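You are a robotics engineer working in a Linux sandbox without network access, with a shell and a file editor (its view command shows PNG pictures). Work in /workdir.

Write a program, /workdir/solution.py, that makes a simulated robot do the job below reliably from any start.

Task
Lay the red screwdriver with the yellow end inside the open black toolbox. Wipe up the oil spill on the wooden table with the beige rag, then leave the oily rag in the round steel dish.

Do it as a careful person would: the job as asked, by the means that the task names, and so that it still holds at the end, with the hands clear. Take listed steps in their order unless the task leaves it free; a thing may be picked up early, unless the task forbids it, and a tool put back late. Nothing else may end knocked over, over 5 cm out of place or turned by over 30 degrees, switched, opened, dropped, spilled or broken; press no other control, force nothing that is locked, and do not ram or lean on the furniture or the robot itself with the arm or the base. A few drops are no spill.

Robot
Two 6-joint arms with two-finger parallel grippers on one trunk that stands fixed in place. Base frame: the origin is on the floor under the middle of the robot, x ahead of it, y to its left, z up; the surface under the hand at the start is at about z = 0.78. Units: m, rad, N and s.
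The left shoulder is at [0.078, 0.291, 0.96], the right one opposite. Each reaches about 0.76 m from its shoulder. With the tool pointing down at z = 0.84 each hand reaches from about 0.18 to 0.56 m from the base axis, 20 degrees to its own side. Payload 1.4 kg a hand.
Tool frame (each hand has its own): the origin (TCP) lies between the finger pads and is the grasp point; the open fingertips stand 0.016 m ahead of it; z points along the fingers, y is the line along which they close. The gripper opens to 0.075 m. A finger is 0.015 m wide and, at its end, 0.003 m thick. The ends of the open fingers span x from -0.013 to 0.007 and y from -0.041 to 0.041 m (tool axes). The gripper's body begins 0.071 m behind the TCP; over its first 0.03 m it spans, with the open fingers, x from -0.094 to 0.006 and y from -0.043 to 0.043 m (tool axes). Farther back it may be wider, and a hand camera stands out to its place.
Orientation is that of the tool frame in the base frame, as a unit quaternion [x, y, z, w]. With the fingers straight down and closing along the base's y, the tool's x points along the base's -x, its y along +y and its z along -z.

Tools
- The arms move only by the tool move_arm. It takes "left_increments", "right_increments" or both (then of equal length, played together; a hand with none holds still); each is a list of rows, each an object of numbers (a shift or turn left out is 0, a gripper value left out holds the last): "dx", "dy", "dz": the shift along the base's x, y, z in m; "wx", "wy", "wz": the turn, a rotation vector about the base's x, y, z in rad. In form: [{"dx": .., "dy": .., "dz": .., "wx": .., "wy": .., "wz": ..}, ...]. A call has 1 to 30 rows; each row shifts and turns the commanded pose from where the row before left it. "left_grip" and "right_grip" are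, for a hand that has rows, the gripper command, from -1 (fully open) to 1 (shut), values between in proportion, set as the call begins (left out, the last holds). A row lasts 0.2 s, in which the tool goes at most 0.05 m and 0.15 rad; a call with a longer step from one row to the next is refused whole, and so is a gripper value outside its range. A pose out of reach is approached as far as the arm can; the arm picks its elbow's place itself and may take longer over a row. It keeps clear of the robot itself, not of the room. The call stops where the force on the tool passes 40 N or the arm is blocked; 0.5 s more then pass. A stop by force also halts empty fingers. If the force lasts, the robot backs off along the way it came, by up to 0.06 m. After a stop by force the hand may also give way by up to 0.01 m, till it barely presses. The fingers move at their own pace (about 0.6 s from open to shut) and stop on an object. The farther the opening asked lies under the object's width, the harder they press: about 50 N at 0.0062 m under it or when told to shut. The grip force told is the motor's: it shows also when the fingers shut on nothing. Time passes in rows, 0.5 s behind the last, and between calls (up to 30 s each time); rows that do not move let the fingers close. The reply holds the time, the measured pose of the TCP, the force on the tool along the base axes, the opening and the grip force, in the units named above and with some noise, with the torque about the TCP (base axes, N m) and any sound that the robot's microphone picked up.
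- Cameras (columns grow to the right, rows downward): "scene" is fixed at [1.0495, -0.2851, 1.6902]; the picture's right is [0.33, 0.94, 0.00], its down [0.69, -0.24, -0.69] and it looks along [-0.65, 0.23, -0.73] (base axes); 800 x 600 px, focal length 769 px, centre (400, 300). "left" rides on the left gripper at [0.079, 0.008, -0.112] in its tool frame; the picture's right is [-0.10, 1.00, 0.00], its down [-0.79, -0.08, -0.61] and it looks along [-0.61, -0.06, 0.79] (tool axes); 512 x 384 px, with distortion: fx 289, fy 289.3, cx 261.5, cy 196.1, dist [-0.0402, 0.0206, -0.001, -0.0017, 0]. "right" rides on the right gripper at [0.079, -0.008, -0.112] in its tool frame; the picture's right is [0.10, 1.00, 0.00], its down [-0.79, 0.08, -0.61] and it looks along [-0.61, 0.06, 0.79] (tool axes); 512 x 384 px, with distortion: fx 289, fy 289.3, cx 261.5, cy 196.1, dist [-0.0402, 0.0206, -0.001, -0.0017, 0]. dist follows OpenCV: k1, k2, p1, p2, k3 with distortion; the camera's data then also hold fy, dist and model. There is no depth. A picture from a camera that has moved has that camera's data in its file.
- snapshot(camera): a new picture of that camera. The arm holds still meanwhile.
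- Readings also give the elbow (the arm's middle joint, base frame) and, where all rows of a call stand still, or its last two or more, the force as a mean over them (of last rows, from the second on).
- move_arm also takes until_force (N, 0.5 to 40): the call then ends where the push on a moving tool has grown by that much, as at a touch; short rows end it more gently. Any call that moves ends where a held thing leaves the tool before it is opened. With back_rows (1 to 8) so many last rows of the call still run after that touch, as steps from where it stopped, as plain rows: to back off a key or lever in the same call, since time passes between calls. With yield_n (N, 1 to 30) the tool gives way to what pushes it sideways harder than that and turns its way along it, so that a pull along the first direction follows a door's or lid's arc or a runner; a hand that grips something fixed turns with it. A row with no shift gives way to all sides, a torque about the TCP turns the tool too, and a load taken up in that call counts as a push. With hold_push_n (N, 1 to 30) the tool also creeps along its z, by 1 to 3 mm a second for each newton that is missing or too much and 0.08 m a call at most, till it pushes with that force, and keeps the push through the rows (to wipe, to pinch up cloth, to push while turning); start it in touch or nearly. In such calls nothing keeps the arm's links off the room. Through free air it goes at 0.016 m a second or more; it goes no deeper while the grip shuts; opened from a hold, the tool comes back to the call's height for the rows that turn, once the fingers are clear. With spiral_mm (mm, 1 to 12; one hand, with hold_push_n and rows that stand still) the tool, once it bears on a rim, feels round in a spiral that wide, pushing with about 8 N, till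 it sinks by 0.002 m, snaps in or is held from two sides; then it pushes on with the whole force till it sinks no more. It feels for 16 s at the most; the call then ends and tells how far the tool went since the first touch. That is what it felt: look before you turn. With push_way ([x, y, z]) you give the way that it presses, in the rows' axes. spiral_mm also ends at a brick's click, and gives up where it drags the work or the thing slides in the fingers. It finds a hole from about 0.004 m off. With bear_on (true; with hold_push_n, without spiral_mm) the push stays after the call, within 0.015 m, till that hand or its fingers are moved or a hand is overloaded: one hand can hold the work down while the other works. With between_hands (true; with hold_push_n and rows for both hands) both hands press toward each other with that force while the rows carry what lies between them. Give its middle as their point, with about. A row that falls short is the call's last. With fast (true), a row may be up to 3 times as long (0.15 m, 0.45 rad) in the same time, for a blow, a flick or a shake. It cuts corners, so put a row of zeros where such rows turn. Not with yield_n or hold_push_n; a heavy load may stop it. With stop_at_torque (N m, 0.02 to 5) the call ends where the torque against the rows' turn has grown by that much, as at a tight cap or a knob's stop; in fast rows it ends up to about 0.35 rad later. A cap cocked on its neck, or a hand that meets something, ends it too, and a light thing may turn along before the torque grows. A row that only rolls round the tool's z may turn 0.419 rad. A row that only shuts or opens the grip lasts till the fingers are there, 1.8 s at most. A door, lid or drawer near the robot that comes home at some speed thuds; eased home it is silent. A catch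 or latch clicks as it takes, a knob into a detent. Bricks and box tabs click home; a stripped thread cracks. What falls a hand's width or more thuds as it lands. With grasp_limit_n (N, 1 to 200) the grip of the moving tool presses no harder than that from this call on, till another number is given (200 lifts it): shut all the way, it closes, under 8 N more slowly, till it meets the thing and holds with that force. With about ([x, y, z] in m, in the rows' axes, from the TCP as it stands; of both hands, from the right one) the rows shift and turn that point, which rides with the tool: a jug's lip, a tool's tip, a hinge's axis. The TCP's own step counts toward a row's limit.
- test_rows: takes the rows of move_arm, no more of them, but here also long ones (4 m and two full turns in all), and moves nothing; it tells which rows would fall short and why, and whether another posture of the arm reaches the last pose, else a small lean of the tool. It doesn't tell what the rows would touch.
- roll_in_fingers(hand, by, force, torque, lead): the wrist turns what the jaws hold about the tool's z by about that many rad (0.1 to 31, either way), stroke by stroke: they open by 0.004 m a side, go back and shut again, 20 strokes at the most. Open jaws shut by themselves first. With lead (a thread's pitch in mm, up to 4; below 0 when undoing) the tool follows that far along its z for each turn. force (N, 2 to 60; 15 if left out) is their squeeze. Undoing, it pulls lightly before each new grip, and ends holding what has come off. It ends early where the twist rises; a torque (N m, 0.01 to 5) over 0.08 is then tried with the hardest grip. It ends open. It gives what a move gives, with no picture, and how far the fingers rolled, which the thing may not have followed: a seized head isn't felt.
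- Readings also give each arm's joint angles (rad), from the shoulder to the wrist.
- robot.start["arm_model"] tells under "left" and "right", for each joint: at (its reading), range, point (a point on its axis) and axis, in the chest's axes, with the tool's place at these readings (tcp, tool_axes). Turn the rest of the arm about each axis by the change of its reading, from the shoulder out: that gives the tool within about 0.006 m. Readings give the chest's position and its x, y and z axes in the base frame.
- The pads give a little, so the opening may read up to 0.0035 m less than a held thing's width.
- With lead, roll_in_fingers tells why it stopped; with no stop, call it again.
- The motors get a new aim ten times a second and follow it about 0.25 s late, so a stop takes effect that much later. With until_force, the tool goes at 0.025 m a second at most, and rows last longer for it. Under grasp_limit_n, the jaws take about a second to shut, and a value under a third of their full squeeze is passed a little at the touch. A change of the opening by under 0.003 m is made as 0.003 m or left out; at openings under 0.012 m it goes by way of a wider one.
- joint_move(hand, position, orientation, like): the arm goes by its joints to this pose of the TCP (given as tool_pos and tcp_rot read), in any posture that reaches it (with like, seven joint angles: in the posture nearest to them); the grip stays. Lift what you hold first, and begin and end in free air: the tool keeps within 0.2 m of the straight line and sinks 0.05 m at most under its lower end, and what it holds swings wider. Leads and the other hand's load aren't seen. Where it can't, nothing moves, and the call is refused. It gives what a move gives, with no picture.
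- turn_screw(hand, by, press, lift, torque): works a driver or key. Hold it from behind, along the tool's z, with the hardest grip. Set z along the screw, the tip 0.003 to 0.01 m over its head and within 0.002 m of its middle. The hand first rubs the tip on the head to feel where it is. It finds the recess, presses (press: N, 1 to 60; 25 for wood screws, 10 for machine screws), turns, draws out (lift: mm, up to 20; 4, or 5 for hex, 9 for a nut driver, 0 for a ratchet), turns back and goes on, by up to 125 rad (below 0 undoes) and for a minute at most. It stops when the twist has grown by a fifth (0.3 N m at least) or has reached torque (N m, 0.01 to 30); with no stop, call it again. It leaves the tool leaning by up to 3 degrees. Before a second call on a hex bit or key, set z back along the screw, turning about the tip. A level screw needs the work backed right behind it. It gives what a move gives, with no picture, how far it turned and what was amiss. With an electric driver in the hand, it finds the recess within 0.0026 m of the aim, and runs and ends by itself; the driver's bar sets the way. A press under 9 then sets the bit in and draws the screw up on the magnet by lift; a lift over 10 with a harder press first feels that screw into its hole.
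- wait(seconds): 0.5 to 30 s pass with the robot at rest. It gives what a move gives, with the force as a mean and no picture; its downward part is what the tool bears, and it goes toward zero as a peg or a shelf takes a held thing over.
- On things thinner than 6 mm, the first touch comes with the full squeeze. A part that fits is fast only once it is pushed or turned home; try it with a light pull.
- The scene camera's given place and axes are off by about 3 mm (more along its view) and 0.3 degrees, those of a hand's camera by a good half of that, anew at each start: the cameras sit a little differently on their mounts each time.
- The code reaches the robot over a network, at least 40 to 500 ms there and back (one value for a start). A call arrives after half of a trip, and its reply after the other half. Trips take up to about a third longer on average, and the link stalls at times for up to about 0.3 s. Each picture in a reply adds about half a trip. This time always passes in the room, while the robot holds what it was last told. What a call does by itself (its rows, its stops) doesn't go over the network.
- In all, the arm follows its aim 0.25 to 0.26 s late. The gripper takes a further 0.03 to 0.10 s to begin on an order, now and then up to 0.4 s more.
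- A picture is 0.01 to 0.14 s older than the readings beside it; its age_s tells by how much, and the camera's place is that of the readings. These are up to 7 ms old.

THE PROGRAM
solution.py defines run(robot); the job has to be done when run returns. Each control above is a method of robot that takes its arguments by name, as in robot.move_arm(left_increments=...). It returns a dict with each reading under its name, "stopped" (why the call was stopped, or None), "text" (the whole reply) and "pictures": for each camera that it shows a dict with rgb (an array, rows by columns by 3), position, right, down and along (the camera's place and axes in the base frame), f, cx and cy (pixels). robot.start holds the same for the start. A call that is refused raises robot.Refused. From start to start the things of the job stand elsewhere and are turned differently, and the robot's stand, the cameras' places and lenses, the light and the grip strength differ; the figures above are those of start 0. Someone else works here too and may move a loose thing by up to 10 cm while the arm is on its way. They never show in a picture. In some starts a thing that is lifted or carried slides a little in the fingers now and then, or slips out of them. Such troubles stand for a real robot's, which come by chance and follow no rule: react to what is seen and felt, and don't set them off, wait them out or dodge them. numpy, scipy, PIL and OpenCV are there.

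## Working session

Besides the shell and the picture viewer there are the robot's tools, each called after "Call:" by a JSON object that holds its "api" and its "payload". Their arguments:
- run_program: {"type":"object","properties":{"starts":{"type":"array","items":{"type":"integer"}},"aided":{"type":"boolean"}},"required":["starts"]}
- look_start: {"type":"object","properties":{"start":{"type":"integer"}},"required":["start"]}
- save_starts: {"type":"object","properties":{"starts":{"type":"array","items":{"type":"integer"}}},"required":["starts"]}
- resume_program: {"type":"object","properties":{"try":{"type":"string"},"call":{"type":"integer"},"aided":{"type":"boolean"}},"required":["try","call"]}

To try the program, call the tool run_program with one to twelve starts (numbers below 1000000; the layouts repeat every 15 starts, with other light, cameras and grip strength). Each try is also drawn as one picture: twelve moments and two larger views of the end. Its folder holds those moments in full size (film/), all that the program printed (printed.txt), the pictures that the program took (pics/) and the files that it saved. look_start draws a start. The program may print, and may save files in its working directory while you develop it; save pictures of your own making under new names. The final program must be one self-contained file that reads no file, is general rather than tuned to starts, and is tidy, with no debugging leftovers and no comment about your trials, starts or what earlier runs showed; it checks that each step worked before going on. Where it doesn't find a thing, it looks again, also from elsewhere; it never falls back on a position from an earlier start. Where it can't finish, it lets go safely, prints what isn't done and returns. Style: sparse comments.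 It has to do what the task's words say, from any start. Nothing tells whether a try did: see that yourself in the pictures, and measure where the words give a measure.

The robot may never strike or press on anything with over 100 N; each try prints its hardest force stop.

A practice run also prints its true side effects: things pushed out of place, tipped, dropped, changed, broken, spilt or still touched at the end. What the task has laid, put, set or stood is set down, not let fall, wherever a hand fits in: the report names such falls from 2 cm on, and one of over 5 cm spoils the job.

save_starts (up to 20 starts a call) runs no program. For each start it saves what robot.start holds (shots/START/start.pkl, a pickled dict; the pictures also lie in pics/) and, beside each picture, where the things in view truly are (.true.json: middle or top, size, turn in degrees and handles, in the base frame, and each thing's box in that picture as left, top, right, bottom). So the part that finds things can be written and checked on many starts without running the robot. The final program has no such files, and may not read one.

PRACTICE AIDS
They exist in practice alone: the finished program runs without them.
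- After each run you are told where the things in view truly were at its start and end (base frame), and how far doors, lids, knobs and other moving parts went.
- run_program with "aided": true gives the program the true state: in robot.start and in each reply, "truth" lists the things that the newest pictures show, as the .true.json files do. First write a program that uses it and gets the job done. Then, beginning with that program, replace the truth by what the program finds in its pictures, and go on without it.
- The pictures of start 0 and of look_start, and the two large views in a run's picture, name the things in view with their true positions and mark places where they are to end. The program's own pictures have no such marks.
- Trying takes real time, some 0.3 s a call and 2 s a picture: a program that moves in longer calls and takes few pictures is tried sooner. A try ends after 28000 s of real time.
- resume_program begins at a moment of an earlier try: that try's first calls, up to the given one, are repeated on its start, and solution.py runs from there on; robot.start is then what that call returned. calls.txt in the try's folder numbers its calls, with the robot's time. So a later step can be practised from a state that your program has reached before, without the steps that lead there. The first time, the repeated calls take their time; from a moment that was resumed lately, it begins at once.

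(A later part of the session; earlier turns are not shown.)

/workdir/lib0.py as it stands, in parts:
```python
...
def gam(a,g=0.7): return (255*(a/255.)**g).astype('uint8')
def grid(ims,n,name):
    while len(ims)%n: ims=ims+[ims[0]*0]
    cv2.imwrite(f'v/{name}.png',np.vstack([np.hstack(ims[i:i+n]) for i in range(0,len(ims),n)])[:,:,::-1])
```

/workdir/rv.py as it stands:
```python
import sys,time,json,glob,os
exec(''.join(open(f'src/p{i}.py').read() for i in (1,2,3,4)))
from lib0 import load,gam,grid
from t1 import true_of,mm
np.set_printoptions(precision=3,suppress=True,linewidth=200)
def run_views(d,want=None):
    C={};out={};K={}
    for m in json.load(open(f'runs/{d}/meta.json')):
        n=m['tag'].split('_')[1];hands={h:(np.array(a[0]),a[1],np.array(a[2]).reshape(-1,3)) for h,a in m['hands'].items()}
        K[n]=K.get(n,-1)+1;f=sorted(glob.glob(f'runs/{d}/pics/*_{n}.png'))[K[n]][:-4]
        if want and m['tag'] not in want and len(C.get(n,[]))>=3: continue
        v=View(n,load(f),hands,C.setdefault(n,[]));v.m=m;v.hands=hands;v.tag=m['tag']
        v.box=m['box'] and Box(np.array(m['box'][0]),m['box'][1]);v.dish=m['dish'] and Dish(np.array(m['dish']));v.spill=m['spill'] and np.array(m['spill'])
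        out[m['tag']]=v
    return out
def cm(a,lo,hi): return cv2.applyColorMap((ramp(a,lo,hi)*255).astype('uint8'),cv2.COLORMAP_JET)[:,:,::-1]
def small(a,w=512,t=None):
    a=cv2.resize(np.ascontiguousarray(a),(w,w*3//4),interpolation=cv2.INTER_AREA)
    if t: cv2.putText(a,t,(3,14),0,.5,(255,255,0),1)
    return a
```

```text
truly, at the start (base frame, m): insulated flat screwdriver middle [0.29, -0.219, 0.792], turned -82.0 degrees; toolbox top [0.53, -0.39, 0.784], turned -180.0 degrees; rag middle [0.621, 0.194, 0.793], its own corners [[0.597, 0.132, 0.781], [0.498, 0.235, 0.794], [0.596, 0.215, 0.805], [0.755, 0.125, 0.781]], 27% lying open; parts dish top [0.263, 0.077, 0.794], turned 92.0 degrees; front-end toolbox latch middle [0.38, -0.185, 0.873], turned to 165.0 degrees (shut 0.0, open 165.0); steel parts dish middle [0.263, 0.077, 0.801], turned 92.0 degrees; small adjustable wrench middle [0.452, -0.199, 0.79], turned 90.0 degrees; small adjustable wrench worm middle [0.457, -0.137, 0.79], turned to 1161.3 degrees (shut 0.0, open 2555.0); small adjustable wrench jaw middle [0.461, -0.119, 0.791], slid to 0.0107 (shut 0.0, open 0.023); large ratchet middle [0.49, -0.184, 0.798], turned -90.0 degrees; large ratchet lever middle [0.503, -0.269, 0.803], turned to 25.0 degrees (shut -25.0, open 25.0); short extension bar middle [0.53, -0.165, 0.792], turned -90.0 degrees; teal flat screwdriver middle [0.556, -0.214, 0.792], turned -97.0 degrees; brown cross-head screwdriver middle [0.59, -0.215, 0.796], turned -90.0 degrees; toolbox middle [0.526, -0.39, 0.855], turned -180.0 degrees; small ratchet middle [0.624, -0.193, 0.795], turned -90.0 degrees
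truly, at the end (base frame, m): insulated flat screwdriver middle [0.464, -0.398, 0.796], turned -85.0 degrees; toolbox top [0.53, -0.39, 0.784], turned -180.0 degrees; rag middle [0.276, 0.067, 0.811], its own corners [[0.255, 0.086, 0.797], [0.189, 0.099, 0.801], [0.313, 0.099, 0.838], [0.29, 0.079, 0.781]], 14% lying open; parts dish top [0.243, 0.069, 0.795], turned 30.0 degrees; front-end toolbox latch middle [0.38, -0.185, 0.873], turned to 165.0 degrees (shut 0.0, open 165.0); small adjustable wrench middle [0.452, -0.199, 0.79], turned 90.0 degrees; large ratchet lever middle [0.503, -0.269, 0.803], turned to 25.0 degrees (shut -25.0, open 25.0); toolbox middle [0.526, -0.39, 0.855], turned -180.0 degrees; small adjustable wrench worm middle [0.457, -0.137, 0.79], turned to 1161.3 degrees (shut 0.0, open 2555.0); large ratchet middle [0.49, -0.184, 0.798], turned -90.0 degrees; small adjustable wrench jaw middle [0.461, -0.119, 0.791], slid to 0.0107 (shut 0.0, open 0.023); steel parts dish middle [0.243, 0.069, 0.802], turned 30.0 degrees; large adjustable wrench middle [0.519, -0.429, 0.794], turned -94.0 degrees; short extension bar middle [0.53, -0.165, 0.792], turned -90.0 degrees; teal flat screwdriver middle [0.556, -0.214, 0.792], turned -97.0 degrees; brown cross-head screwdriver middle [0.59, -0.215, 0.796], turned -90.0 degrees
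truly, parts that move: front-end toolbox latch turns from 0 (shut) to 165 (open) degrees: 165 at the start, 165 to 165 on the way, 165 at the end; small adjustable wrench worm turns from 0 (shut) to 2555 (open) degrees: 1161.3 at the start, 1161.3 to 1161.3 on the way, 1161.3 at the end; small adjustable wrench jaw slides from 0 (shut) to 23 (open) mm: 10.7 at the start, 10.7 to 10.7 on the way, 10.7 at the end; large ratchet lever turns from -25 (shut) to 25 (open) degrees: 25 at the start, 25 to 25 on the way, 25 at the end; toolbox lid turns from 0 (shut) to 112 (open) degrees: 112 at the start, 112 to 112 on the way, 112 at the end; large adjustable wrench worm turns from 0 (shut) to 2555 (open) degrees: 1858.1 at the start, 1858.1 to 1858.1 on the way, 1858.1 at the end; large adjustable wrench jaw slides from 0 (shut) to 44 (open) mm: 32 at the start, 32 to 32 on the way, 32 at the end; chair-end toolbox latch turns from 0 (shut) to 165 (open) degrees: 165 at the start, 165 to 165 on the way, 165 at the end
Trying again: something is in the way under the left hand.
calls 155 cpu 18

start 24: the program ran to its end; ended at 141 s after 86 calls; force stops 0; side effects: none; picture: runs/015_start24/film.png
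truly, at the start (base frame, m): insulated flat screwdriver middle [0.342, -0.194, 0.792], turned -142.0 degrees; toolbox top [0.58, -0.29, 0.784], turned -180.0 degrees; rag middle [0.671, 0.294, 0.793], its own corners [[0.647, 0.232, 0.781], [0.548, 0.335, 0.794], [0.646, 0.315, 0.805], [0.805, 0.225, 0.781]], 27% lying open; parts dish top [0.391, 0.253, 0.794], turned -107.0 degrees; front-end toolbox latch middle [0.43, -0.085, 0.873], turned to 165.0 degrees (shut 0.0, open 165.0); steel parts dish middle [0.391, 0.253, 0.801], turned -107.0 degrees; large ratchet middle [0.54, -0.084, 0.798], turned -90.0 degrees; teal flat screwdriver middle [0.605, -0.114, 0.792], turned -97.0 degrees; toolbox middle [0.576, -0.29, 0.855], turned -180.0 degrees; brown cross-head screwdriver middle [0.64, -0.115, 0.796], turned -90.0 degrees
truly, at the end (base frame, m): rag middle [0.389, 0.249, 0.816], its own corners [[0.379, 0.217, 0.795], [0.346, 0.3, 0.814], [0.382, 0.274, 0.84], [0.425, 0.225, 0.795]], 10% lying open; steel parts dish middle [0.391, 0.253, 0.801], turned -107.0 degrees; chair-end toolbox latch middle [0.43, -0.495, 0.873], turned to 165.0 degrees (shut 0.0, open 165.0); front-end toolbox latch middle [0.43, -0.085, 0.873], turned to 165.0 degrees (shut 0.0, open 165.0); toolbox middle [0.576, -0.29, 0.855], turned -180.0 degrees; medium adjustable wrench middle [0.651, -0.344, 0.792], turned -93.0 degrees; medium adjustable wrench jaw middle [0.626, -0.462, 0.794], slid to 0.0208 (shut 0.0, open 0.035); medium adjustable wrench worm middle [0.638, -0.438, 0.793], turned to 1509.7 degrees (shut 0.0, open 2555.0)
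truly, parts that move: front-end toolbox latch turns from 0 (shut) to 165 (open) degrees: 165 at the start, 165 to 165 on the way, 165 at the end; chair-end toolbox latch turns from 0 (shut) to 165 (open) degrees: 165 at the start, 165 to 165 on the way, 165 at the end; medium adjustable wrench jaw slides from 0 (shut) to 35 (open) mm: 20.8 at the start, 20.8 to 20.8 on the way, 20.8 at the end; medium adjustable wrench worm turns from 0 (shut) to 2555 (open) degrees: 1509.7 at the start, 1509.7 to 1509.7 on the way, 1509.7 at the end; toolbox lid turns from 0 (shut) to 112 (open) degrees: 112 at the start, 112 to 112 on the way, 112 at the end; large ratchet lever turns from -25 (shut) to 25 (open) degrees: 25 at the start, 25 to 25 on the way, 25 at the end; small adjustable wrench jaw slides from 0 (shut) to 23 (open) mm: 10.7 at the start, 10.7 to 10.7 on the way, 10.7 at the end; large adjustable wrench jaw slides from 0 (shut) to 44 (open) mm: 32 at the start, 32 to 32 on the way, 32 at the end
calls 86 cpu 13

start 25: the program ran to its end; ended at 107 s after 65 calls; force stops 0; side effects: none; picture: runs/015_start25/film.png
truly, at the start (base frame, m): insulated flat screwdriver middle [0.244, -0.023, 0.792], turned -137.0 degrees; rag middle [0.621, 0.244, 0.793], its own corners [[0.597, 0.182, 0.781], [0.498, 0.285, 0.794], [0.596, 0.265, 0.805], [0.755, 0.175, 0.781]], 27% lying open; parts dish top [0.328, 0.171, 0.794], turned 81.0 degrees; front-end toolbox latch middle [0.38, -0.135, 0.873], turned to 165.0 degrees (shut 0.0, open 165.0); steel parts dish middle [0.328, 0.171, 0.801], turned 81.0 degrees; small adjustable wrench middle [0.452, -0.149, 0.79], turned 90.0 degrees; large ratchet middle [0.49, -0.134, 0.798], turned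 -90.0 degrees; teal flat screwdriver middle [0.555, -0.164, 0.792], turned -97.0 degrees; brown cross-head screwdriver middle [0.59, -0.165, 0.796], turned -90.0 degrees; toolbox middle [0.526, -0.34, 0.855], turned -180.0 degrees; small ratchet middle [0.624, -0.143, 0.795], turned -90.0 degrees
truly, at the end (base frame, m): rag middle [0.311, 0.155, 0.82], its own corners [[0.34, 0.15, 0.795], [0.328, 0.218, 0.801], [0.332, 0.184, 0.814], [0.378, 0.149, 0.796]], 12% lying open; parts dish top [0.328, 0.171, 0.794], turned 81.0 degrees; steel parts dish middle [0.328, 0.171, 0.801], turned 81.0 degrees; toolbox middle [0.526, -0.34, 0.855], turned -180.0 degrees; small adjustable wrench middle [0.452, -0.149, 0.79], turned 90.0 degrees; large adjustable wrench middle [0.519, -0.379, 0.794], turned -94.0 degrees; large ratchet middle [0.49, -0.134, 0.798], turned -90.0 degrees; medium adjustable wrench middle [0.601, -0.394, 0.792], turned -93.0 degrees; teal flat screwdriver middle [0.555, -0.164, 0.792], turned -97.0 degrees; medium adjustable wrench worm middle [0.588, -0.488, 0.793], turned to 1509.7 degrees (shut 0.0, open 2555.0); medium adjustable wrench jaw middle [0.576, -0.512, 0.794], slid to 0.0208 (shut 0.0, open 0.035); brown cross-head screwdriver middle [0.59, -0.165, 0.796], turned -90.0 degrees
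truly, parts that move: front-end toolbox latch turns from 0 (shut) to 165 (open) degrees: 165 at the start, 165 to 165 on the way, 165 at the end; medium adjustable wrench jaw slides from 0 (shut) to 35 (open) mm: 20.8 at the start, 20.8 to 20.8 on the way, 20.8 at the end; medium adjustable wrench worm turns from 0 (shut) to 2555 (open) degrees: 1509.7 at the start, 1509.7 to 1509.7 on the way, 1509.7 at the end; toolbox lid turns from 0 (shut) to 112 (open) degrees: 112 at the start, 112 to 112 on the way, 112 at the end; carrying handle turns from 0 (shut) to 90 (open) degrees: 0 at the start, 0 to 0 on the way, 0 at the end; large ratchet lever turns from -25 (shut) to 25 (open) degrees: 25 at the start, 25 to 25 on the way, 25 at the end; small adjustable wrench worm turns from 0 (shut) to 2555 (open) degrees: 1161.3 at the start, 1161.3 to 1161.3 on the way, 1161.3 at the end; small adjustable wrench jaw slides from 0 (shut) to 23 (open) mm: 10.7 at the start, 10.7 to 10.7 on the way, 10.7 at the end
calls 65 cpu 11

start 26: the program ran to its end; ended at 135 s after 66 calls; force stops 0; side effects: none; picture: runs/015_start26/film.png
truly, at the start (base frame, m): insulated flat screwdriver middle [0.316, -0.248, 0.792], turned 66.0 degrees; toolbox top [0.53, -0.39, 0.784], turned -180.0 degrees; rag middle [0.621, 0.193, 0.793], its own corners [[0.597, 0.132, 0.781], [0.498, 0.235, 0.794], [0.596, 0.215, 0.805], [0.755, 0.124, 0.781]], 27% lying open; parts dish top [0.32, 0.071, 0.794], turned -152.0 degrees; front-end toolbox latch middle [0.38, -0.185, 0.873], turned to 165.0 degrees (shut 0.0, open 165.0); steel parts dish middle [0.32, 0.071, 0.801], turned -152.0 degrees; small adjustable wrench middle [0.452, -0.2, 0.79], turned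 90.0 degrees; large ratchet middle [0.49, -0.184, 0.798], turned -90.0 degrees; short extension bar middle [0.53, -0.165, 0.792], turned -90.0 degrees; teal flat screwdriver middle [0.555, -0.214, 0.792], turned -97.0 degrees; toolbox middle [0.526, -0.39, 0.855], turned -180.0 degrees; brown cross-head screwdriver middle [0.59, -0.215, 0.796], turned -90.0 degrees; small ratchet middle [0.624, -0.193, 0.795], turned -90.0 degrees; large adjustable wrench middle [0.518, -0.43, 0.794], turned -94.0 degrees; drill box middle [0.722, -0.172, 0.846], turned 117.0 degrees; medium adjustable wrench middle [0.601, -0.445, 0.792], turned -93.0 degrees
truly, at the end (base frame, m): insulated flat screwdriver middle [0.453, -0.388, 0.796], turned 94.0 degrees; toolbox top [0.53, -0.39, 0.784], turned -180.0 degrees; rag middle [0.324, 0.072, 0.815], its own corners [[0.317, 0.094, 0.795], [0.264, 0.101, 0.816], [0.325, 0.094, 0.836], [0.369, 0.054, 0.795]], 11% lying open; parts dish top [0.32, 0.071, 0.794], turned -152.0 degrees; front-end toolbox latch middle [0.38, -0.185, 0.873], turned to 165.0 degrees (shut 0.0, open 165.0); small adjustable wrench middle [0.452, -0.2, 0.79], turned 90.0 degrees; toolbox middle [0.526, -0.39, 0.855], turned -180.0 degrees; large ratchet middle [0.49, -0.184, 0.798], turned -90.0 degrees; steel parts dish middle [0.32, 0.071, 0.801], turned -152.0 degrees; large adjustable wrench middle [0.518, -0.43, 0.794], turned -94.0 degrees; teal flat screwdriver middle [0.555, -0.214, 0.792], turned -97.0 degrees; large adjustable wrench worm middle [0.501, -0.546, 0.796], turned to 1858.1 degrees (shut 0.0, open 2555.0); large adjustable wrench jaw middle [0.479, -0.574, 0.796], slid to 0.032 (shut 0.0, open 0.044); brown cross-head screwdriver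 middle [0.59, -0.215, 0.796], turned -90.0 degrees; medium adjustable wrench middle [0.601, -0.445, 0.792], turned -93.0 degrees; small ratchet middle [0.624, -0.193, 0.795], turned -90.0 degrees
truly, parts that move: front-end toolbox latch turns from 0 (shut) to 165 (open) degrees: 165 at the start, 165 to 165 on the way, 165 at the end; large adjustable wrench worm turns from 0 (shut) to 2555 (open) degrees: 1858.1 at the start, 1858.1 to 1858.1 on the way, 1858.1 at the end; large adjustable wrench jaw slides from 0 (shut) to 44 (open) mm: 32 at the start, 32 to 32 on the way, 32 at the end; medium adjustable wrench worm turns from 0 (shut) to 2555 (open) degrees: 1509.7 at the start, 1509.7 to 1509.7 on the way, 1509.7 at the end; medium adjustable wrench jaw slides from 0 (shut) to 35 (open) mm: 20.8 at the start, 20.8 to 20.8 on the way, 20.8 at the end; toolbox lid turns from 0 (shut) to 112 (open) degrees: 112 at the start, 112 to 112 on the way, 112 at the end; large ratchet lever turns from -25 (shut) to 25 (open) degrees: 25 at the start, 25 to 25 on the way, 25 at the end; small adjustable wrench worm turns from 0 (shut) to 2555 (open) degrees: 1161.3 at the start, 1161.3 to 1161.3 on the way, 1161.3 at the end
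calls 66 cpu 12

start 29: the program ran to its end; ended at 112 s after 67 calls; force stops 0; side effects: none; picture: runs/015_start29/film.png
truly, at the start (base frame, m): insulated flat screwdriver middle [0.337, -0.172, 0.792], turned 151.0 degrees; toolbox top [0.58, -0.34, 0.784], turned -180.0 degrees; rag middle [0.671, 0.244, 0.793], its own corners [[0.647, 0.182, 0.781], [0.548, 0.285, 0.794], [0.646, 0.265, 0.805], [0.805, 0.175, 0.781]], 27% lying open; parts dish top [0.373, 0.199, 0.794], turned -24.0 degrees; front-end toolbox latch middle [0.43, -0.135, 0.873], turned to 165.0 degrees (shut 0.0, open 165.0); steel parts dish middle [0.373, 0.199, 0.801], turned -24.0 degrees; small adjustable wrench middle [0.502, -0.149, 0.79], turned 90.0 degrees; small adjustable wrench worm middle [0.507, -0.087, 0.79], turned to 1161.3 degrees (shut 0.0, open 2555.0); small adjustable wrench jaw middle [0.511, -0.069, 0.791], slid to 0.0107 (shut 0.0, open 0.023); large ratchet middle [0.54, -0.134, 0.798], turned -90.0 degrees; large ratchet lever middle [0.553, -0.219, 0.803], turned to 25.0 degrees (shut -25.0, open 25.0); short extension bar middle [0.58, -0.115, 0.792], turned -90.0 degrees; teal flat screwdriver middle [0.605, -0.164, 0.792], turned -97.0 degrees; toolbox middle [0.576, -0.34, 0.855], turned -180.0 degrees; brown cross-head screwdriver middle [0.64, -0.165, 0.796], turned -90.0 degrees; small ratchet middle [0.674, -0.143, 0.795], turned -90.0 degrees
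truly, at the end (base frame, m): insulated flat screwdriver middle [0.506, -0.371, 0.796], turned 90.0 degrees; toolbox top [0.58, -0.34, 0.784], turned -180.0 degrees; rag middle [0.37, 0.193, 0.816], its own corners [[0.369, 0.192, 0.799], [0.327, 0.238, 0.797], [0.374, 0.218, 0.852], [0.415, 0.21, 0.795]], 11% lying open; parts dish top [0.373, 0.199, 0.794], turned -24.0 degrees; steel parts dish middle [0.373, 0.199, 0.801], turned -24.0 degrees; chair-end toolbox latch middle [0.43, -0.545, 0.873], turned to 165.0 degrees (shut 0.0, open 165.0); toolbox middle [0.576, -0.34, 0.855], turned -180.0 degrees; large ratchet lever middle [0.553, -0.219, 0.803], turned to 25.0 degrees (shut -25.0, open 25.0); small adjustable wrench middle [0.502, -0.149, 0.79], turned 90.0 degrees; large adjustable wrench middle [0.569, -0.379, 0.794], turned -94.0 degrees; small adjustable wrench worm middle [0.507, -0.087, 0.79], turned to 1161.3 degrees (shut 0.0, open 2555.0); large ratchet middle [0.54, -0.134, 0.798], turned -90.0 degrees; small adjustable wrench jaw middle [0.511, -0.069, 0.791], slid to 0.0107 (shut 0.0, open 0.023); large adjustable wrench jaw middle [0.53, -0.524, 0.796], slid to 0.032 (shut 0.0, open 0.044); large adjustable wrench worm middle [0.551, -0.496, 0.796], turned to 1858.1 degrees (shut 0.0, open 2555.0); short extension bar middle [0.58, -0.115, 0.792], turned -90.0 degrees
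truly, parts that move: front-end toolbox latch turns from 0 (shut) to 165 (open) degrees: 165 at the start, 165 to 165 on the way, 165 at the end; small adjustable wrench worm turns from 0 (shut) to 2555 (open) degrees: 1161.3 at the start, 1161.3 to 1161.3 on the way, 1161.3 at the end; small adjustable wrench jaw slides from 0 (shut) to 23 (open) mm: 10.7 at the start, 10.7 to 10.7 on the way, 10.7 at the end; large ratchet lever turns from -25 (shut) to 25 (open) degrees: 25 at the start, 25 to 25 on the way, 25 at the end; large adjustable wrench worm turns from 0 (shut) to 2555 (open) degrees: 1858.1 at the start, 1858.1 to 1858.1 on the way, 1858.1 at the end; large adjustable wrench jaw slides from 0 (shut) to 44 (open) mm: 32 at the start, 32 to 32 on the way, 32 at the end; medium adjustable wrench worm turns from 0 (shut) to 2555 (open) degrees: 1509.7 at the start, 1509.7 to 1509.7 on the way, 1509.7 at the end; toolbox lid turns from 0 (shut) to 112 (open) degrees: 112 at the start, 112 to 112 on the way, 112 at the end
calls 67 cpu 11
```

```bash
cd /workdir; cat > dishv.py <<'E'
# dishv.py RUNDIRS : every picture on which overhang was judged
from rv import *
import re
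ims=[]
for d in sys.argv[1:]:
    d=os.path.basename(d.rstrip('/'))
    L=re.findall(r'overhang (\S+) -> ([\d.]+)',open(f'runs/{d}/log.txt').read())
    V=run_views(d,[t for t,_ in L])
    for t,o in L: ims.append(small(gam(V[t].rgb[:270,80:440]),306,f'{d[4:]} {t[:3]} {float(o):.3f}'))
grid(ims,5,'a')
E
python3 dishv.py runs/015_*; sed -n '/== lay_rag/,$p' runs/015_start22/log.txt | cut -c1-170 | grep -v "find_oil" | head -60
```

```text
== lay_rag
58 t98.0 l n5 to [ 0.335  0.341  0.975  0.     0.    -0.557] err [3. 3. 0.] F [6.4, 1.1, 1.7] w 0.0062 gap 0.170  
      truth rag [0.363, 0.351, 0.856] None None [[0.289, 0.388, 0.796], [0.405, 0.276, 0.799], [0.487, 0.343, 0.784], [0.42, 0.436, 0.784]]
      truth rag [0.362, 0.35, 0.856] None None [[0.287, 0.387, 0.796], [0.361, 0.282, 0.876], [0.487, 0.343, 0.785], [0.42, 0.436, 0.784]]
      find_dish 059_left -> Dish(centre=array([0.238, 0.2  ])) (0.0s)
61 t100.0 l n5 to [ 0.299  0.183  0.975  0.032  0.051 -0.857] err [ 1. -0. -0.] F [-3.2, 3.5, -3.9] w 0.0059 gap 0.107  
      truth rag [0.324, 0.223, 0.855] None None [[0.238, 0.272, 0.81], [0.315, 0.125, 0.872], [0.475, 0.247, 0.781], [0.359, 0.346, 0.786]]
      find_dish 062_scene -> None (0.0s)
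63 t106.8 l n30 to [ 0.244  0.183  0.82   0.032  0.051 -0.857] err [ 2. -2.  5.] F [-1.4, -1.6, 2.7] w 0.0022 gap 0.020  
64 t108.4 l n4 to [ 0.244  0.183  0.82   0.032  0.051 -0.857] err [ 1. -2.  4.] F [-1.2, -0.5, 1.8] w 0.0402 gap 0.017  
65 t109.8 l n4 to [ 0.244  0.183  0.91   0.032  0.051 -0.857] err [-1. -0. -2.] F [1.3, 0.1, -2.9] w 0.0402 gap 0.017  
66 t111.0 l n3 to [ 0.211  0.206  0.952 -0.011 -0.017 -0.557] err [ 2. -2.  2.] F [1.5, 0.1, -1.3] w 0.075 gap 0.058  
      truth rag [0.278, 0.222, 0.808] None None [[0.213, 0.28, 0.808], [0.266, 0.139, 0.795], [0.421, 0.149, 0.781], [0.332, 0.346, 0.785]]
      overhang 067_left -> 0.31133828996282525 (0.0s)
      find_dish 067_left -> None (0.0s)
68 t113.2 l n7 to [ 0.429  0.21   0.925 -0.005 -0.019 -0.238] err [ 1. -1.  3.] F [-8.2, 1.1, -2.0] w 0.075 gap 0.058  
== clean_up
== take_rag
== locate
      find_rag 070_scene -> None (0.0s)
      find_rag 071_left -> None (0.0s)
      find_rag 000_scene -> Patch([0.567 0.292] 246.9 False) (0.0s)
72 t115.2 l n4 to [ 0.476  0.293  0.995 -0.003 -0.18  -0.016] err [0. 1. 3.] F [-10.5, -0.2, -5.1] w 0.075 gap 0.098  
      find_rag 073_left -> None (0.0s)
      find_rag 000_left -> Patch([0.614 0.276] 404.3 False) (0.0s)
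74 t116.2 l n1 to [ 0.507  0.281  0.987 -0.011 -0.26  -0.043] err [-1.  3.  4.] F [-10.4, 1.2, -5.1] w 0.075 gap 0.173  
      find_rag 075_left -> None (0.0s)
      find_rag 000_right -> None (0.0s)
      find_rag 005_scene -> Patch([0.567 0.292] 247.2 False) (0.0s)
      find_rag 006_left -> Patch([0.536 0.267] 116.5 False) (0.0s)
76 t117.5 l n2 to [ 0.453  0.273  0.999 -0.01  -0.14  -0.069] err [ 2.  2. -1.] F [10.7, 0.1, 4.8] w 0.075 gap 0.173  
      find_rag 077_left -> None (0.0s)
      find_rag 007_right -> None (0.0s)
      find_rag 009_right -> None (0.0s)
      find_rag 010_scene -> Patch([0.566 0.291] 248.5 False) (0.0s)
78 t119.6 l n6 to [ 0.27  0.33  1.    0.    0.   -0.4 ] err [ 2. -3.  1.] F [4.0, -0.7, 2.0] w 0.075 gap 0.130  
      find_rag 079_left -> Patch([0.287 0.234] 275.1 False) (0.0s)
80 t120.9 l n3 to [ 0.239  0.248  1.009  0.006  0.019 -0.285] err [ 2. -2.  1.] F [1.4, 0.7, 0.3] w 0.075 gap 0.117  
      find_rag 081_left -> Patch([0.292 0.222] 305.7 True) (0.0s)
82 t123.5 l n5 to [ 0.279  0.238  0.87  -0.005 -0.019 -0.775] err [ 3. -1.  2.] F [-2.0, 2.0, 0.8] w 0.055 gap 0.040  
84 t127.0 l n14 to [ 0.279  0.238  0.805 -0.005 -0.019 -0.775] err [ 2. -1.  8.] F [0.4, 1.0, 7.1] w 0.055 gap 0.021  
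85 t129.2 l n4 to [ 0.279  0.238  0.805 -0.005 -0.019 -0.775] err [-1. -1.  8.] F [4.3, 2.0, 7.7] w 0.0132 gap 0.001  
86 t130.6 l n4 to [ 0.279  0.238  0.87  -0.005 -0.019 -0.775] err [ 0. -0. -6.] F [0.1, 1.0, -5.8] w 0.0104 gap -0.000  
87 t131.8 l n3 to [ 0.279  0.238  0.975  0.     0.    -0.775] err [ 3. -0. -5.] F [-0.8, 0.9, -6.0] w 0.0104 gap 0.032  
== lay_rag
88 t133.2 l n4 to [ 0.335  0.341  0.975  0.     0.    -0.557] err [ 2.  1. -2.] F [-5.6, -0.6, -5.3] w 0.0102 gap 0.120  
      truth rag [0.334, 0.321, 0.95] None None [[0.256, 0.364, 0.938], [0.338, 0.245, 0.94], [0.409, 0.29, 0.848], [0.322, 0.402, 0.864]]
      truth steel parts dish [0.311, 0.284, 0.939] 136.0 19 
      truth rag [0.334, 0.322, 0.95] None None [[0.256, 0.365, 0.938], [0.338, 0.245, 0.94], [0.414, 0.296, 0.849], [0.325, 0.408, 0.867]]
      find_dish 089_left -> None (0.0s)
      find_dish 090_scene -> None (0.0s)
91 t136.2 l n11 to [ 0.145  0.035  0.975  0.     0.    -0.557] err [ 2.  4. -3.] F [-0.8, 3.0, -5.1] w 0.0102 gap 0.099  
      truth rag [0.146, 0.028, 0.948] None None [[0.067, 0.063, 0.963], [0.15, -0.047, 0.933], [0.232, 0.011, 0.848], [0.111, 0.118, 0.903]]
      truth steel parts dish [0.122, -0.008, 0.935] 137.0 22 
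      truth rag [0.145, 0.028, 0.947] None None [[0.076, 0.006, 0.935], [0.158, -0.046, 0.93], [0.23, 0.011, 0.847], [0.09, 0.107, 0.931]]
      find_dish 092_left -> None (0.0s)
      find_dish 093_scene -> None (0.0s)
94 t139.6 l n12 to [ 0.328  0.404  0.975  0.     0.    -0.557] err [ 1.  4. -4.] F [-5.3, -2.5, -5.1] w 0.0104 gap 0.089  
      truth rag [0.326, 0.386, 0.947] None None [[0.257, 0.364, 0.935], [0.339, 0.311, 0.932], [0.402, 0.368, 0.861], [0.27, 0.466, 0.936]]
      truth steel parts dish [0.303, 0.35, 0.936] 137.0 20 
```

View /workdir/v/a.png

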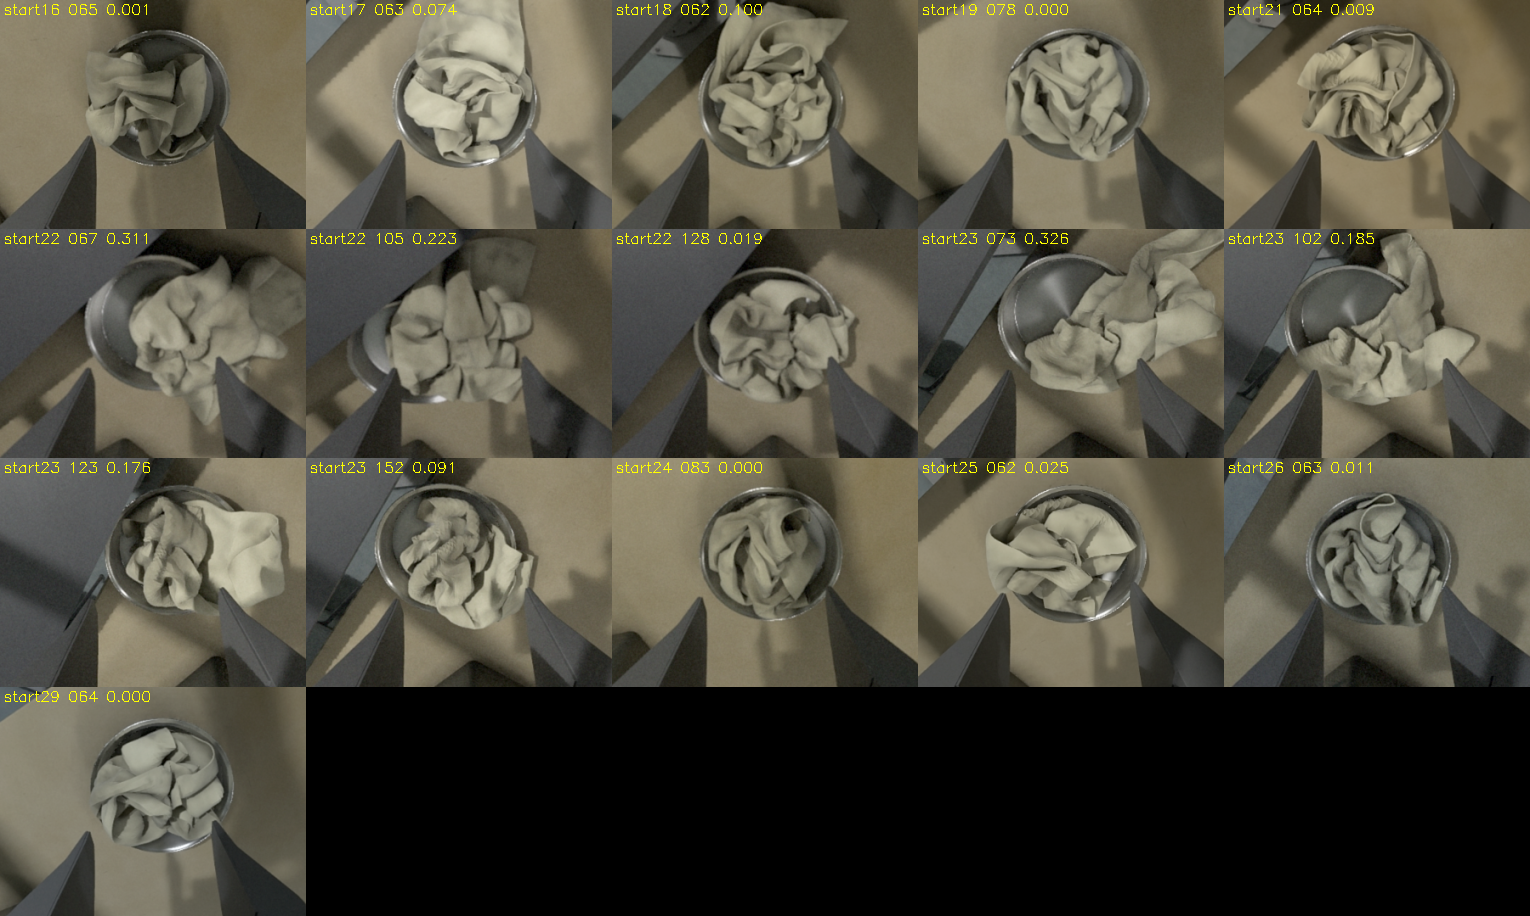

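```bash
cd /workdir && for s in 22 23; do echo "### $s"; sed -n '/== take_rag/,/overhang/p' runs/015_start$s/log.txt | cut -c1-175 | head -44 | sed '/overhang/q'; done; echo; for s in 16 17 18 19 21 24 25 26 29; do echo "$s: $(sed -n '/== take_rag/,/overhang/p' runs/015_start$s/log.txt | grep 'truth rag' | awk '{printf "%s ", $5}') | w $(sed -n '/== take_rag/,/overhang/p' runs/015_start$s/log.txt | grep -o ' w 0.0[01][0-9]*' | awk '{printf "%d ", $2*10000}')"; done
```

```text
### 22
== take_rag
== locate
      find_rag 038_scene -> Patch([0.567 0.291] 249.4 False) (0.0s)
39 t53.8 l n8 to [ 0.476  0.293  0.995 -0.003 -0.18  -0.017] err [-0. -1.  3.] F [-10.5, 0.4, -5.0] w 0.075 gap 0.039  
      find_rag 040_left -> Patch([0.59  0.299] 313.5 False) (0.0s)
41 t56.3 l n6 to [ 0.585  0.294  0.857 -0.003 -0.24  -0.011] err [-3. -2.  4.] F [-13.9, 0.1, -1.6] w 0.075 gap 0.150  
43 t59.9 l n14 to [ 0.585  0.294  0.792 -0.002 -0.18  -0.011] err [ 3. -1. 14.] F [-7.9, 0.0, 1.8] w 0.075 gap 0.092  
44 t66.0 l n4 to [ 0.585  0.294  0.792 -0.002 -0.18  -0.011] err [ 5.  1. 13.] F [-2.1, 0.2, 2.2] w 0.0069 gap 0.092  
45 t67.6 l n4 to [ 0.585  0.294  0.857 -0.003 -0.24  -0.011] err [-0.  1. -6.] F [13.7, -0.5, 0.8] w 0.0069 gap 0.092  
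46 t69.0 l n4 to [ 0.58   0.294  0.975 -0.005 -0.42  -0.011] err [ 1.  0. -7.] F [-5.8, -0.1, -3.9] w 0.0069 gap 0.150  
      truth rag [0.575, 0.293, 0.872] None None [[0.533, 0.238, 0.782], [0.625, 0.229, 0.891], [0.634, 0.364, 0.808], [0.528, 0.339, 0.783]]
      find_dish 047_scene -> None (0.0s)
== wipe
48 t70.9 l n5 to [ 0.454  0.211  0.942 -0.022 -0.098 -0.223] err [ 1.  3. -0.] F [9.5, -0.6, 1.9] w 0.0067 gap 0.120  
49 t72.9 l n7 to [ 0.454  0.211  0.792 -0.022 -0.098 -0.223] err [ 7.  0. 16.] F [2.8, -1.7, 6.5] w 0.0067 gap 0.074  
50 t79.5 l n30 to [ 0.487  0.167  0.792 -0.022 -0.098 -0.223] err [-5. -3.  9.] F [-8.6, 2.0, 3.1] w 0.0064 gap 0.038  
51 t86.1 l n30 to [ 0.478  0.2    0.792 -0.022 -0.098 -0.223] err [-8. -3.  8.] F [-10.0, 1.5, 3.0] w 0.0064 gap 0.047  
52 t91.5 l n24 to [ 0.454  0.211  0.792 -0.022 -0.098 -0.223] err [-2.  6.  8.] F [-8.9, 4.9, 3.7] w 0.0064 gap 0.058  
53 t92.9 l n4 to [ 0.454  0.211  0.857 -0.022 -0.098 -0.223] err [-3.  5. -5.] F [-1.6, 0.4, -3.0] w 0.0063 gap 0.074  
54 t94.3 l n4 to [ 0.454  0.211  0.975 -0.018 -0.078 -0.223] err [-1.  2.  4.] F [-10.7, 3.5, -4.8] w 0.0063 gap 0.103  
55 t95.9 l n5 to [ 0.492  0.38   0.975  0.026 -0.138 -0.238] err [-0. -1.  4.] F [-5.1, 0.0, -2.7] w 0.0062 gap 0.118  
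      truth rag [0.49, 0.359, 0.86] None None [[0.418, 0.356, 0.782], [0.51, 0.279, 0.787], [0.578, 0.368, 0.83], [0.41, 0.399, 0.798]]
      truth rag [0.49, 0.358, 0.86] None None [[0.416, 0.365, 0.784], [0.51, 0.279, 0.787], [0.575, 0.358, 0.829], [0.418, 0.402, 0.825]]
      find_oil 056_left -> [] (0.1s)
      find_oil 057_scene -> [] (0.1s)
== lay_rag
58 t98.0 l n5 to [ 0.335  0.341  0.975  0.     0.    -0.557] err [3. 3. 0.] F [6.4, 1.1, 1.7] w 0.0062 gap 0.170  
      truth rag [0.363, 0.351, 0.856] None None [[0.289, 0.388, 0.796], [0.405, 0.276, 0.799], [0.487, 0.343, 0.784], [0.42, 0.436, 0.784]]
      truth rag [0.362, 0.35, 0.856] None None [[0.287, 0.387, 0.796], [0.361, 0.282, 0.876], [0.487, 0.343, 0.785], [0.42, 0.436, 0.784]]
      find_dish 059_left -> Dish(centre=array([0.238, 0.2  ])) (0.0s)
61 t100.0 l n5 to [ 0.299  0.183  0.975  0.032  0.051 -0.857] err [ 1. -0. -0.] F [-3.2, 3.5, -3.9] w 0.0059 gap 0.107  
      truth rag [0.324, 0.223, 0.855] None None [[0.238, 0.272, 0.81], [0.315, 0.125, 0.872], [0.475, 0.247, 0.781], [0.359, 0.346, 0.786]]
      find_dish 062_scene -> None (0.0s)
63 t106.8 l n30 to [ 0.244  0.183  0.82   0.032  0.051 -0.857] err [ 2. -2.  5.] F [-1.4, -1.6, 2.7] w 0.0022 gap 0.020  
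64 t108.4 l n4 to [ 0.244  0.183  0.82   0.032  0.051 -0.857] err [ 1. -2.  4.] F [-1.2, -0.5, 1.8] w 0.0402 gap 0.017  
65 t109.8 l n4 to [ 0.244  0.183  0.91   0.032  0.051 -0.857] err [-1. -0. -2.] F [1.3, 0.1, -2.9] w 0.0402 gap 0.017  
66 t111.0 l n3 to [ 0.211  0.206  0.952 -0.011 -0.017 -0.557] err [ 2. -2.  2.] F [1.5, 0.1, -1.3] w 0.075 gap 0.058  
      truth rag [0.278, 0.222, 0.808] None None [[0.213, 0.28, 0.808], [0.266, 0.139, 0.795], [0.421, 0.149, 0.781], [0.332, 0.346, 0.785]]
      overhang 067_left -> 0.31133828996282525 (0.0s)
### 23
== take_rag
== locate
      find_rag 037_scene -> Patch([0.593 0.194] 168.8 True) (0.0s)
38 t51.1 l n4 to [ 0.496  0.213  0.991 -0.043 -0.216 -0.197] err [ 1. -0. -6.] F [9.3, -2.1, 2.4] w 0.075 gap 0.112  
      find_rag 039_left -> Patch([0.601 0.207] 268.9 False) (0.0s)
40 t53.2 l n5 to [ 0.597  0.211  0.857 -0.052 -0.316 -0.165] err [ 2. -2.  2.] F [8.4, -1.7, 0.7] w 0.075 gap 0.141  
42 t55.4 l n14 to [ 0.597  0.211  0.792 -0.043 -0.256 -0.165] err [ 0. -1. 42.] F [1.1, -0.6, -0.2] w 0.075 gap 0.083 stopped in row 7 (left hand): the force on the tool chang
== clean_up
== take_rag
== locate
      truth rag [0.621, 0.194, 0.792] None None [[0.498, 0.235, 0.794], [0.549, 0.131, 0.787], [0.755, 0.125, 0.781], [0.718, 0.251, 0.796]]
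      find_rag 043_scene -> Patch([0.591 0.181] 128.2 False) (0.0s)
44 t57.0 l n4 to [ 0.598  0.21   0.899 -0.059 -0.371 -0.162] err [-2. -0. -6.] F [-7.6, 0.9, -2.7] w 0.075 gap 0.121  
45 t58.6 l n4 to [ 0.495  0.203  0.991 -0.048 -0.215 -0.22 ] err [ 4.  2. -6.] F [3.6, -1.3, 0.7] w 0.075 gap 0.176  
      truth rag [0.621, 0.194, 0.793] None None [[0.498, 0.235, 0.794], [0.549, 0.131, 0.787], [0.755, 0.125, 0.781], [0.718, 0.251, 0.796]]
      find_rag 046_left -> Patch([0.6   0.206] 265.8 False) (0.0s)
47 t60.8 l n5 to [ 0.59   0.212  0.857 -0.102 -0.612 -0.165] err [ 2. -2. 12.] F [1.1, 0.2, 2.4] w 0.075 gap 0.102  
49 t64.5 l n14 to [ 0.59   0.212  0.792 -0.102 -0.612 -0.165] err [ 2. -1. 11.] F [0.1, 1.2, 2.2] w 0.075 gap 0.037  
50 t66.7 l n4 to [ 0.59   0.212  0.792 -0.102 -0.612 -0.165] err [ 2. -1. 11.] F [-0.8, -1.2, 2.2] w 0.0022 gap 0.037  
51 t68.1 l n4 to [ 0.59   0.212  0.857 -0.102 -0.612 -0.165] err [-3.  2. -7.] F [0.5, 0.2, -3.5] w 0.0022 gap 0.037  
52 t69.7 l n4 to [ 0.573  0.215  0.975 -0.069 -0.414 -0.165] err [ 0. -0.  5.] F [-12.4, 2.3, -4.9] w 0.0022 gap 0.102  
      truth rag [0.603, 0.215, 0.851] None None [[0.504, 0.258, 0.797], [0.56, 0.138, 0.834], [0.674, 0.189, 0.838], [0.632, 0.314, 0.799]]
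      find_dish 053_scene -> None (0.0s)
== wipe
54 t71.4 l n4 to [ 0.489  0.127  0.942 -0.082 -0.204 -0.383] err [2. 1. 1.] F [11.7, -3.9, 2.2] w 0.0022 gap 0.147  
55 t73.4 l n7 to [ 0.489  0.127  0.792 -0.082 -0.204 -0.383] err [ 6. -1. 17.] F [-0.2, 0.3, 4.6] w 0.0022 gap 0.071  
56 t80.0 l n30 to [ 0.521  0.1    0.792 -0.082 -0.204 -0.383] err [  3. -15.  13.] F [1.4, -2.7, 3.1] w 0.0022 gap 0.045  
57 t86.6 l n30 to [ 0.543  0.116  0.792 -0.082 -0.204 -0.383] err [-2. -2. 16.] F [-13.5, 4.6, 3.4] w 0.0022 gap 0.045  
58 t91.6 l n22 to [ 0.489  0.127  0.792 -0.082 -0.204 -0.383] err [ 2.  6. 12.] F [-9.5, 5.0, 1.6] w 0.0022 gap 0.052  
59 t93.0 l n4 to [ 0.489  0.127  0.857 -0.082 -0.204 -0.383] err [-1.  4. -5.] F [0.6, -0.5, -2.0] w 0.0022 gap 0.071  
60 t94.4 l n4 to [ 0.489  0.127  0.975 -0.082 -0.204 -0.383] err [-0.  3.  8.] F [-1.2, 0.0, -0.5] w 0.0022 gap 0.112  
61 t96.2 l n5 to [ 0.54   0.288  0.975 -0.006 -0.26  -0.394] err [ 1. -1.  6.] F [-10.4, 0.1, -3.6] w 0.0022 gap 0.147  
      truth rag [0.581, 0.284, 0.847] None None [[0.5, 0.307, 0.796], [0.542, 0.231, 0.794], [0.651, 0.244, 0.83], [0.6, 0.385, 0.809]]
      find_oil 062_left -> [] (0.1s)
      find_oil 063_scene -> [] (0.1s)
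== lay_rag
64 t98.5 l n5 to [ 0.393  0.227  0.975  0.     0.    -0.771] err [5. 5. 2.] F [8.8, -3.0, 2.0] w 0.0022 gap 0.171  
      truth rag [0.437, 0.233, 0.844] None None [[0.355, 0.236, 0.812], [0.452, 0.144, 0.825], [0.533, 0.283, 0.806], [0.46, 0.329, 0.806]]
      truth rag [0.436, 0.233, 0.844] None None [[0.355, 0.236, 0.812], [0.446, 0.143, 0.825], [0.532, 0.274, 0.805], [0.46, 0.33, 0.806]]
      find_dish 065_left -> Dish(centre=array([0.25 , 0.088])) (0.0s)
67 t100.7 l n5 to [ 0.328  0.093  0.975  0.014  0.014 -0.771] err [-1.  2.  2.] F [-6.4, 5.8, -3.9] w 0.0022 gap 0.118  
      truth rag [0.363, 0.109, 0.845] None None [[0.291, 0.08, 0.928], [0.364, -0.001, 0.826], [0.455, 0.16, 0.787], [0.398, 0.238, 0.796]]
      find_dish 068_scene -> None (0.0s)
69 t107.5 l n30 to [ 0.273  0.093  0.82   0.014  0.014 -0.771] err [ 4. -4.  9.] F [-0.2, -0.8, 3.3] w 0.0022 gap 0.022  

16: 0.902] 0.919] 0.919] 0.918] 0.918] 0.923] 0.82]  | w 79 73 73 73 73 73 73 73 73 73 73 73 73 73 73 
17: 0.889] 0.889] 0.889] 0.889] 0.889] 0.891] 0.814]  | w 38 35 35 35 35 35 35 35 35 35 35 35 35 35 35 
18: 0.889] 0.891] 0.89] 0.897] 0.897] 0.899] 0.814]  | w 59 59 59 57 36 36 36 36 36 36 36 34 34 36 
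19: 0.918] 0.922] 0.922] 0.922] 0.922] 0.923] 0.815]  | w 66 63 63 63 63 63 63 63 63 63 63 63 63 63 63 
21: 0.908] 0.919] 0.919] 0.916] 0.916] 0.917] 0.815]  | w 75 71 71 71 75 75 75 75 71 71 71 71 71 75 
24: 0.915] 0.923] 0.923] 0.928] 0.928] 0.928] 0.921] 0.921] 0.92] 0.921] 0.926] 0.816]  | w 77 76 76 74 76 76 76 76 76 74 74 74 74 76 76 74 74 74 74 76 76 74 74 74 74 74 74 
25: 0.875] 0.887] 0.887] 0.892] 0.89] 0.893] 0.82]  | w 52 34 34 34 34 34 34 34 34 34 34 34 34 34 
26: 0.915] 0.922] 0.922] 0.914] 0.913] 0.916] 0.815]  | w 70 70 70 70 70 70 70 70 70 70 70 70 70 70 70 
29: 0.914] 0.927] 0.927] 0.919] 0.919] 0.925] 0.816]  | w 57 57 57 54 54 54 54 57 54 54 54 54 54 54 
```

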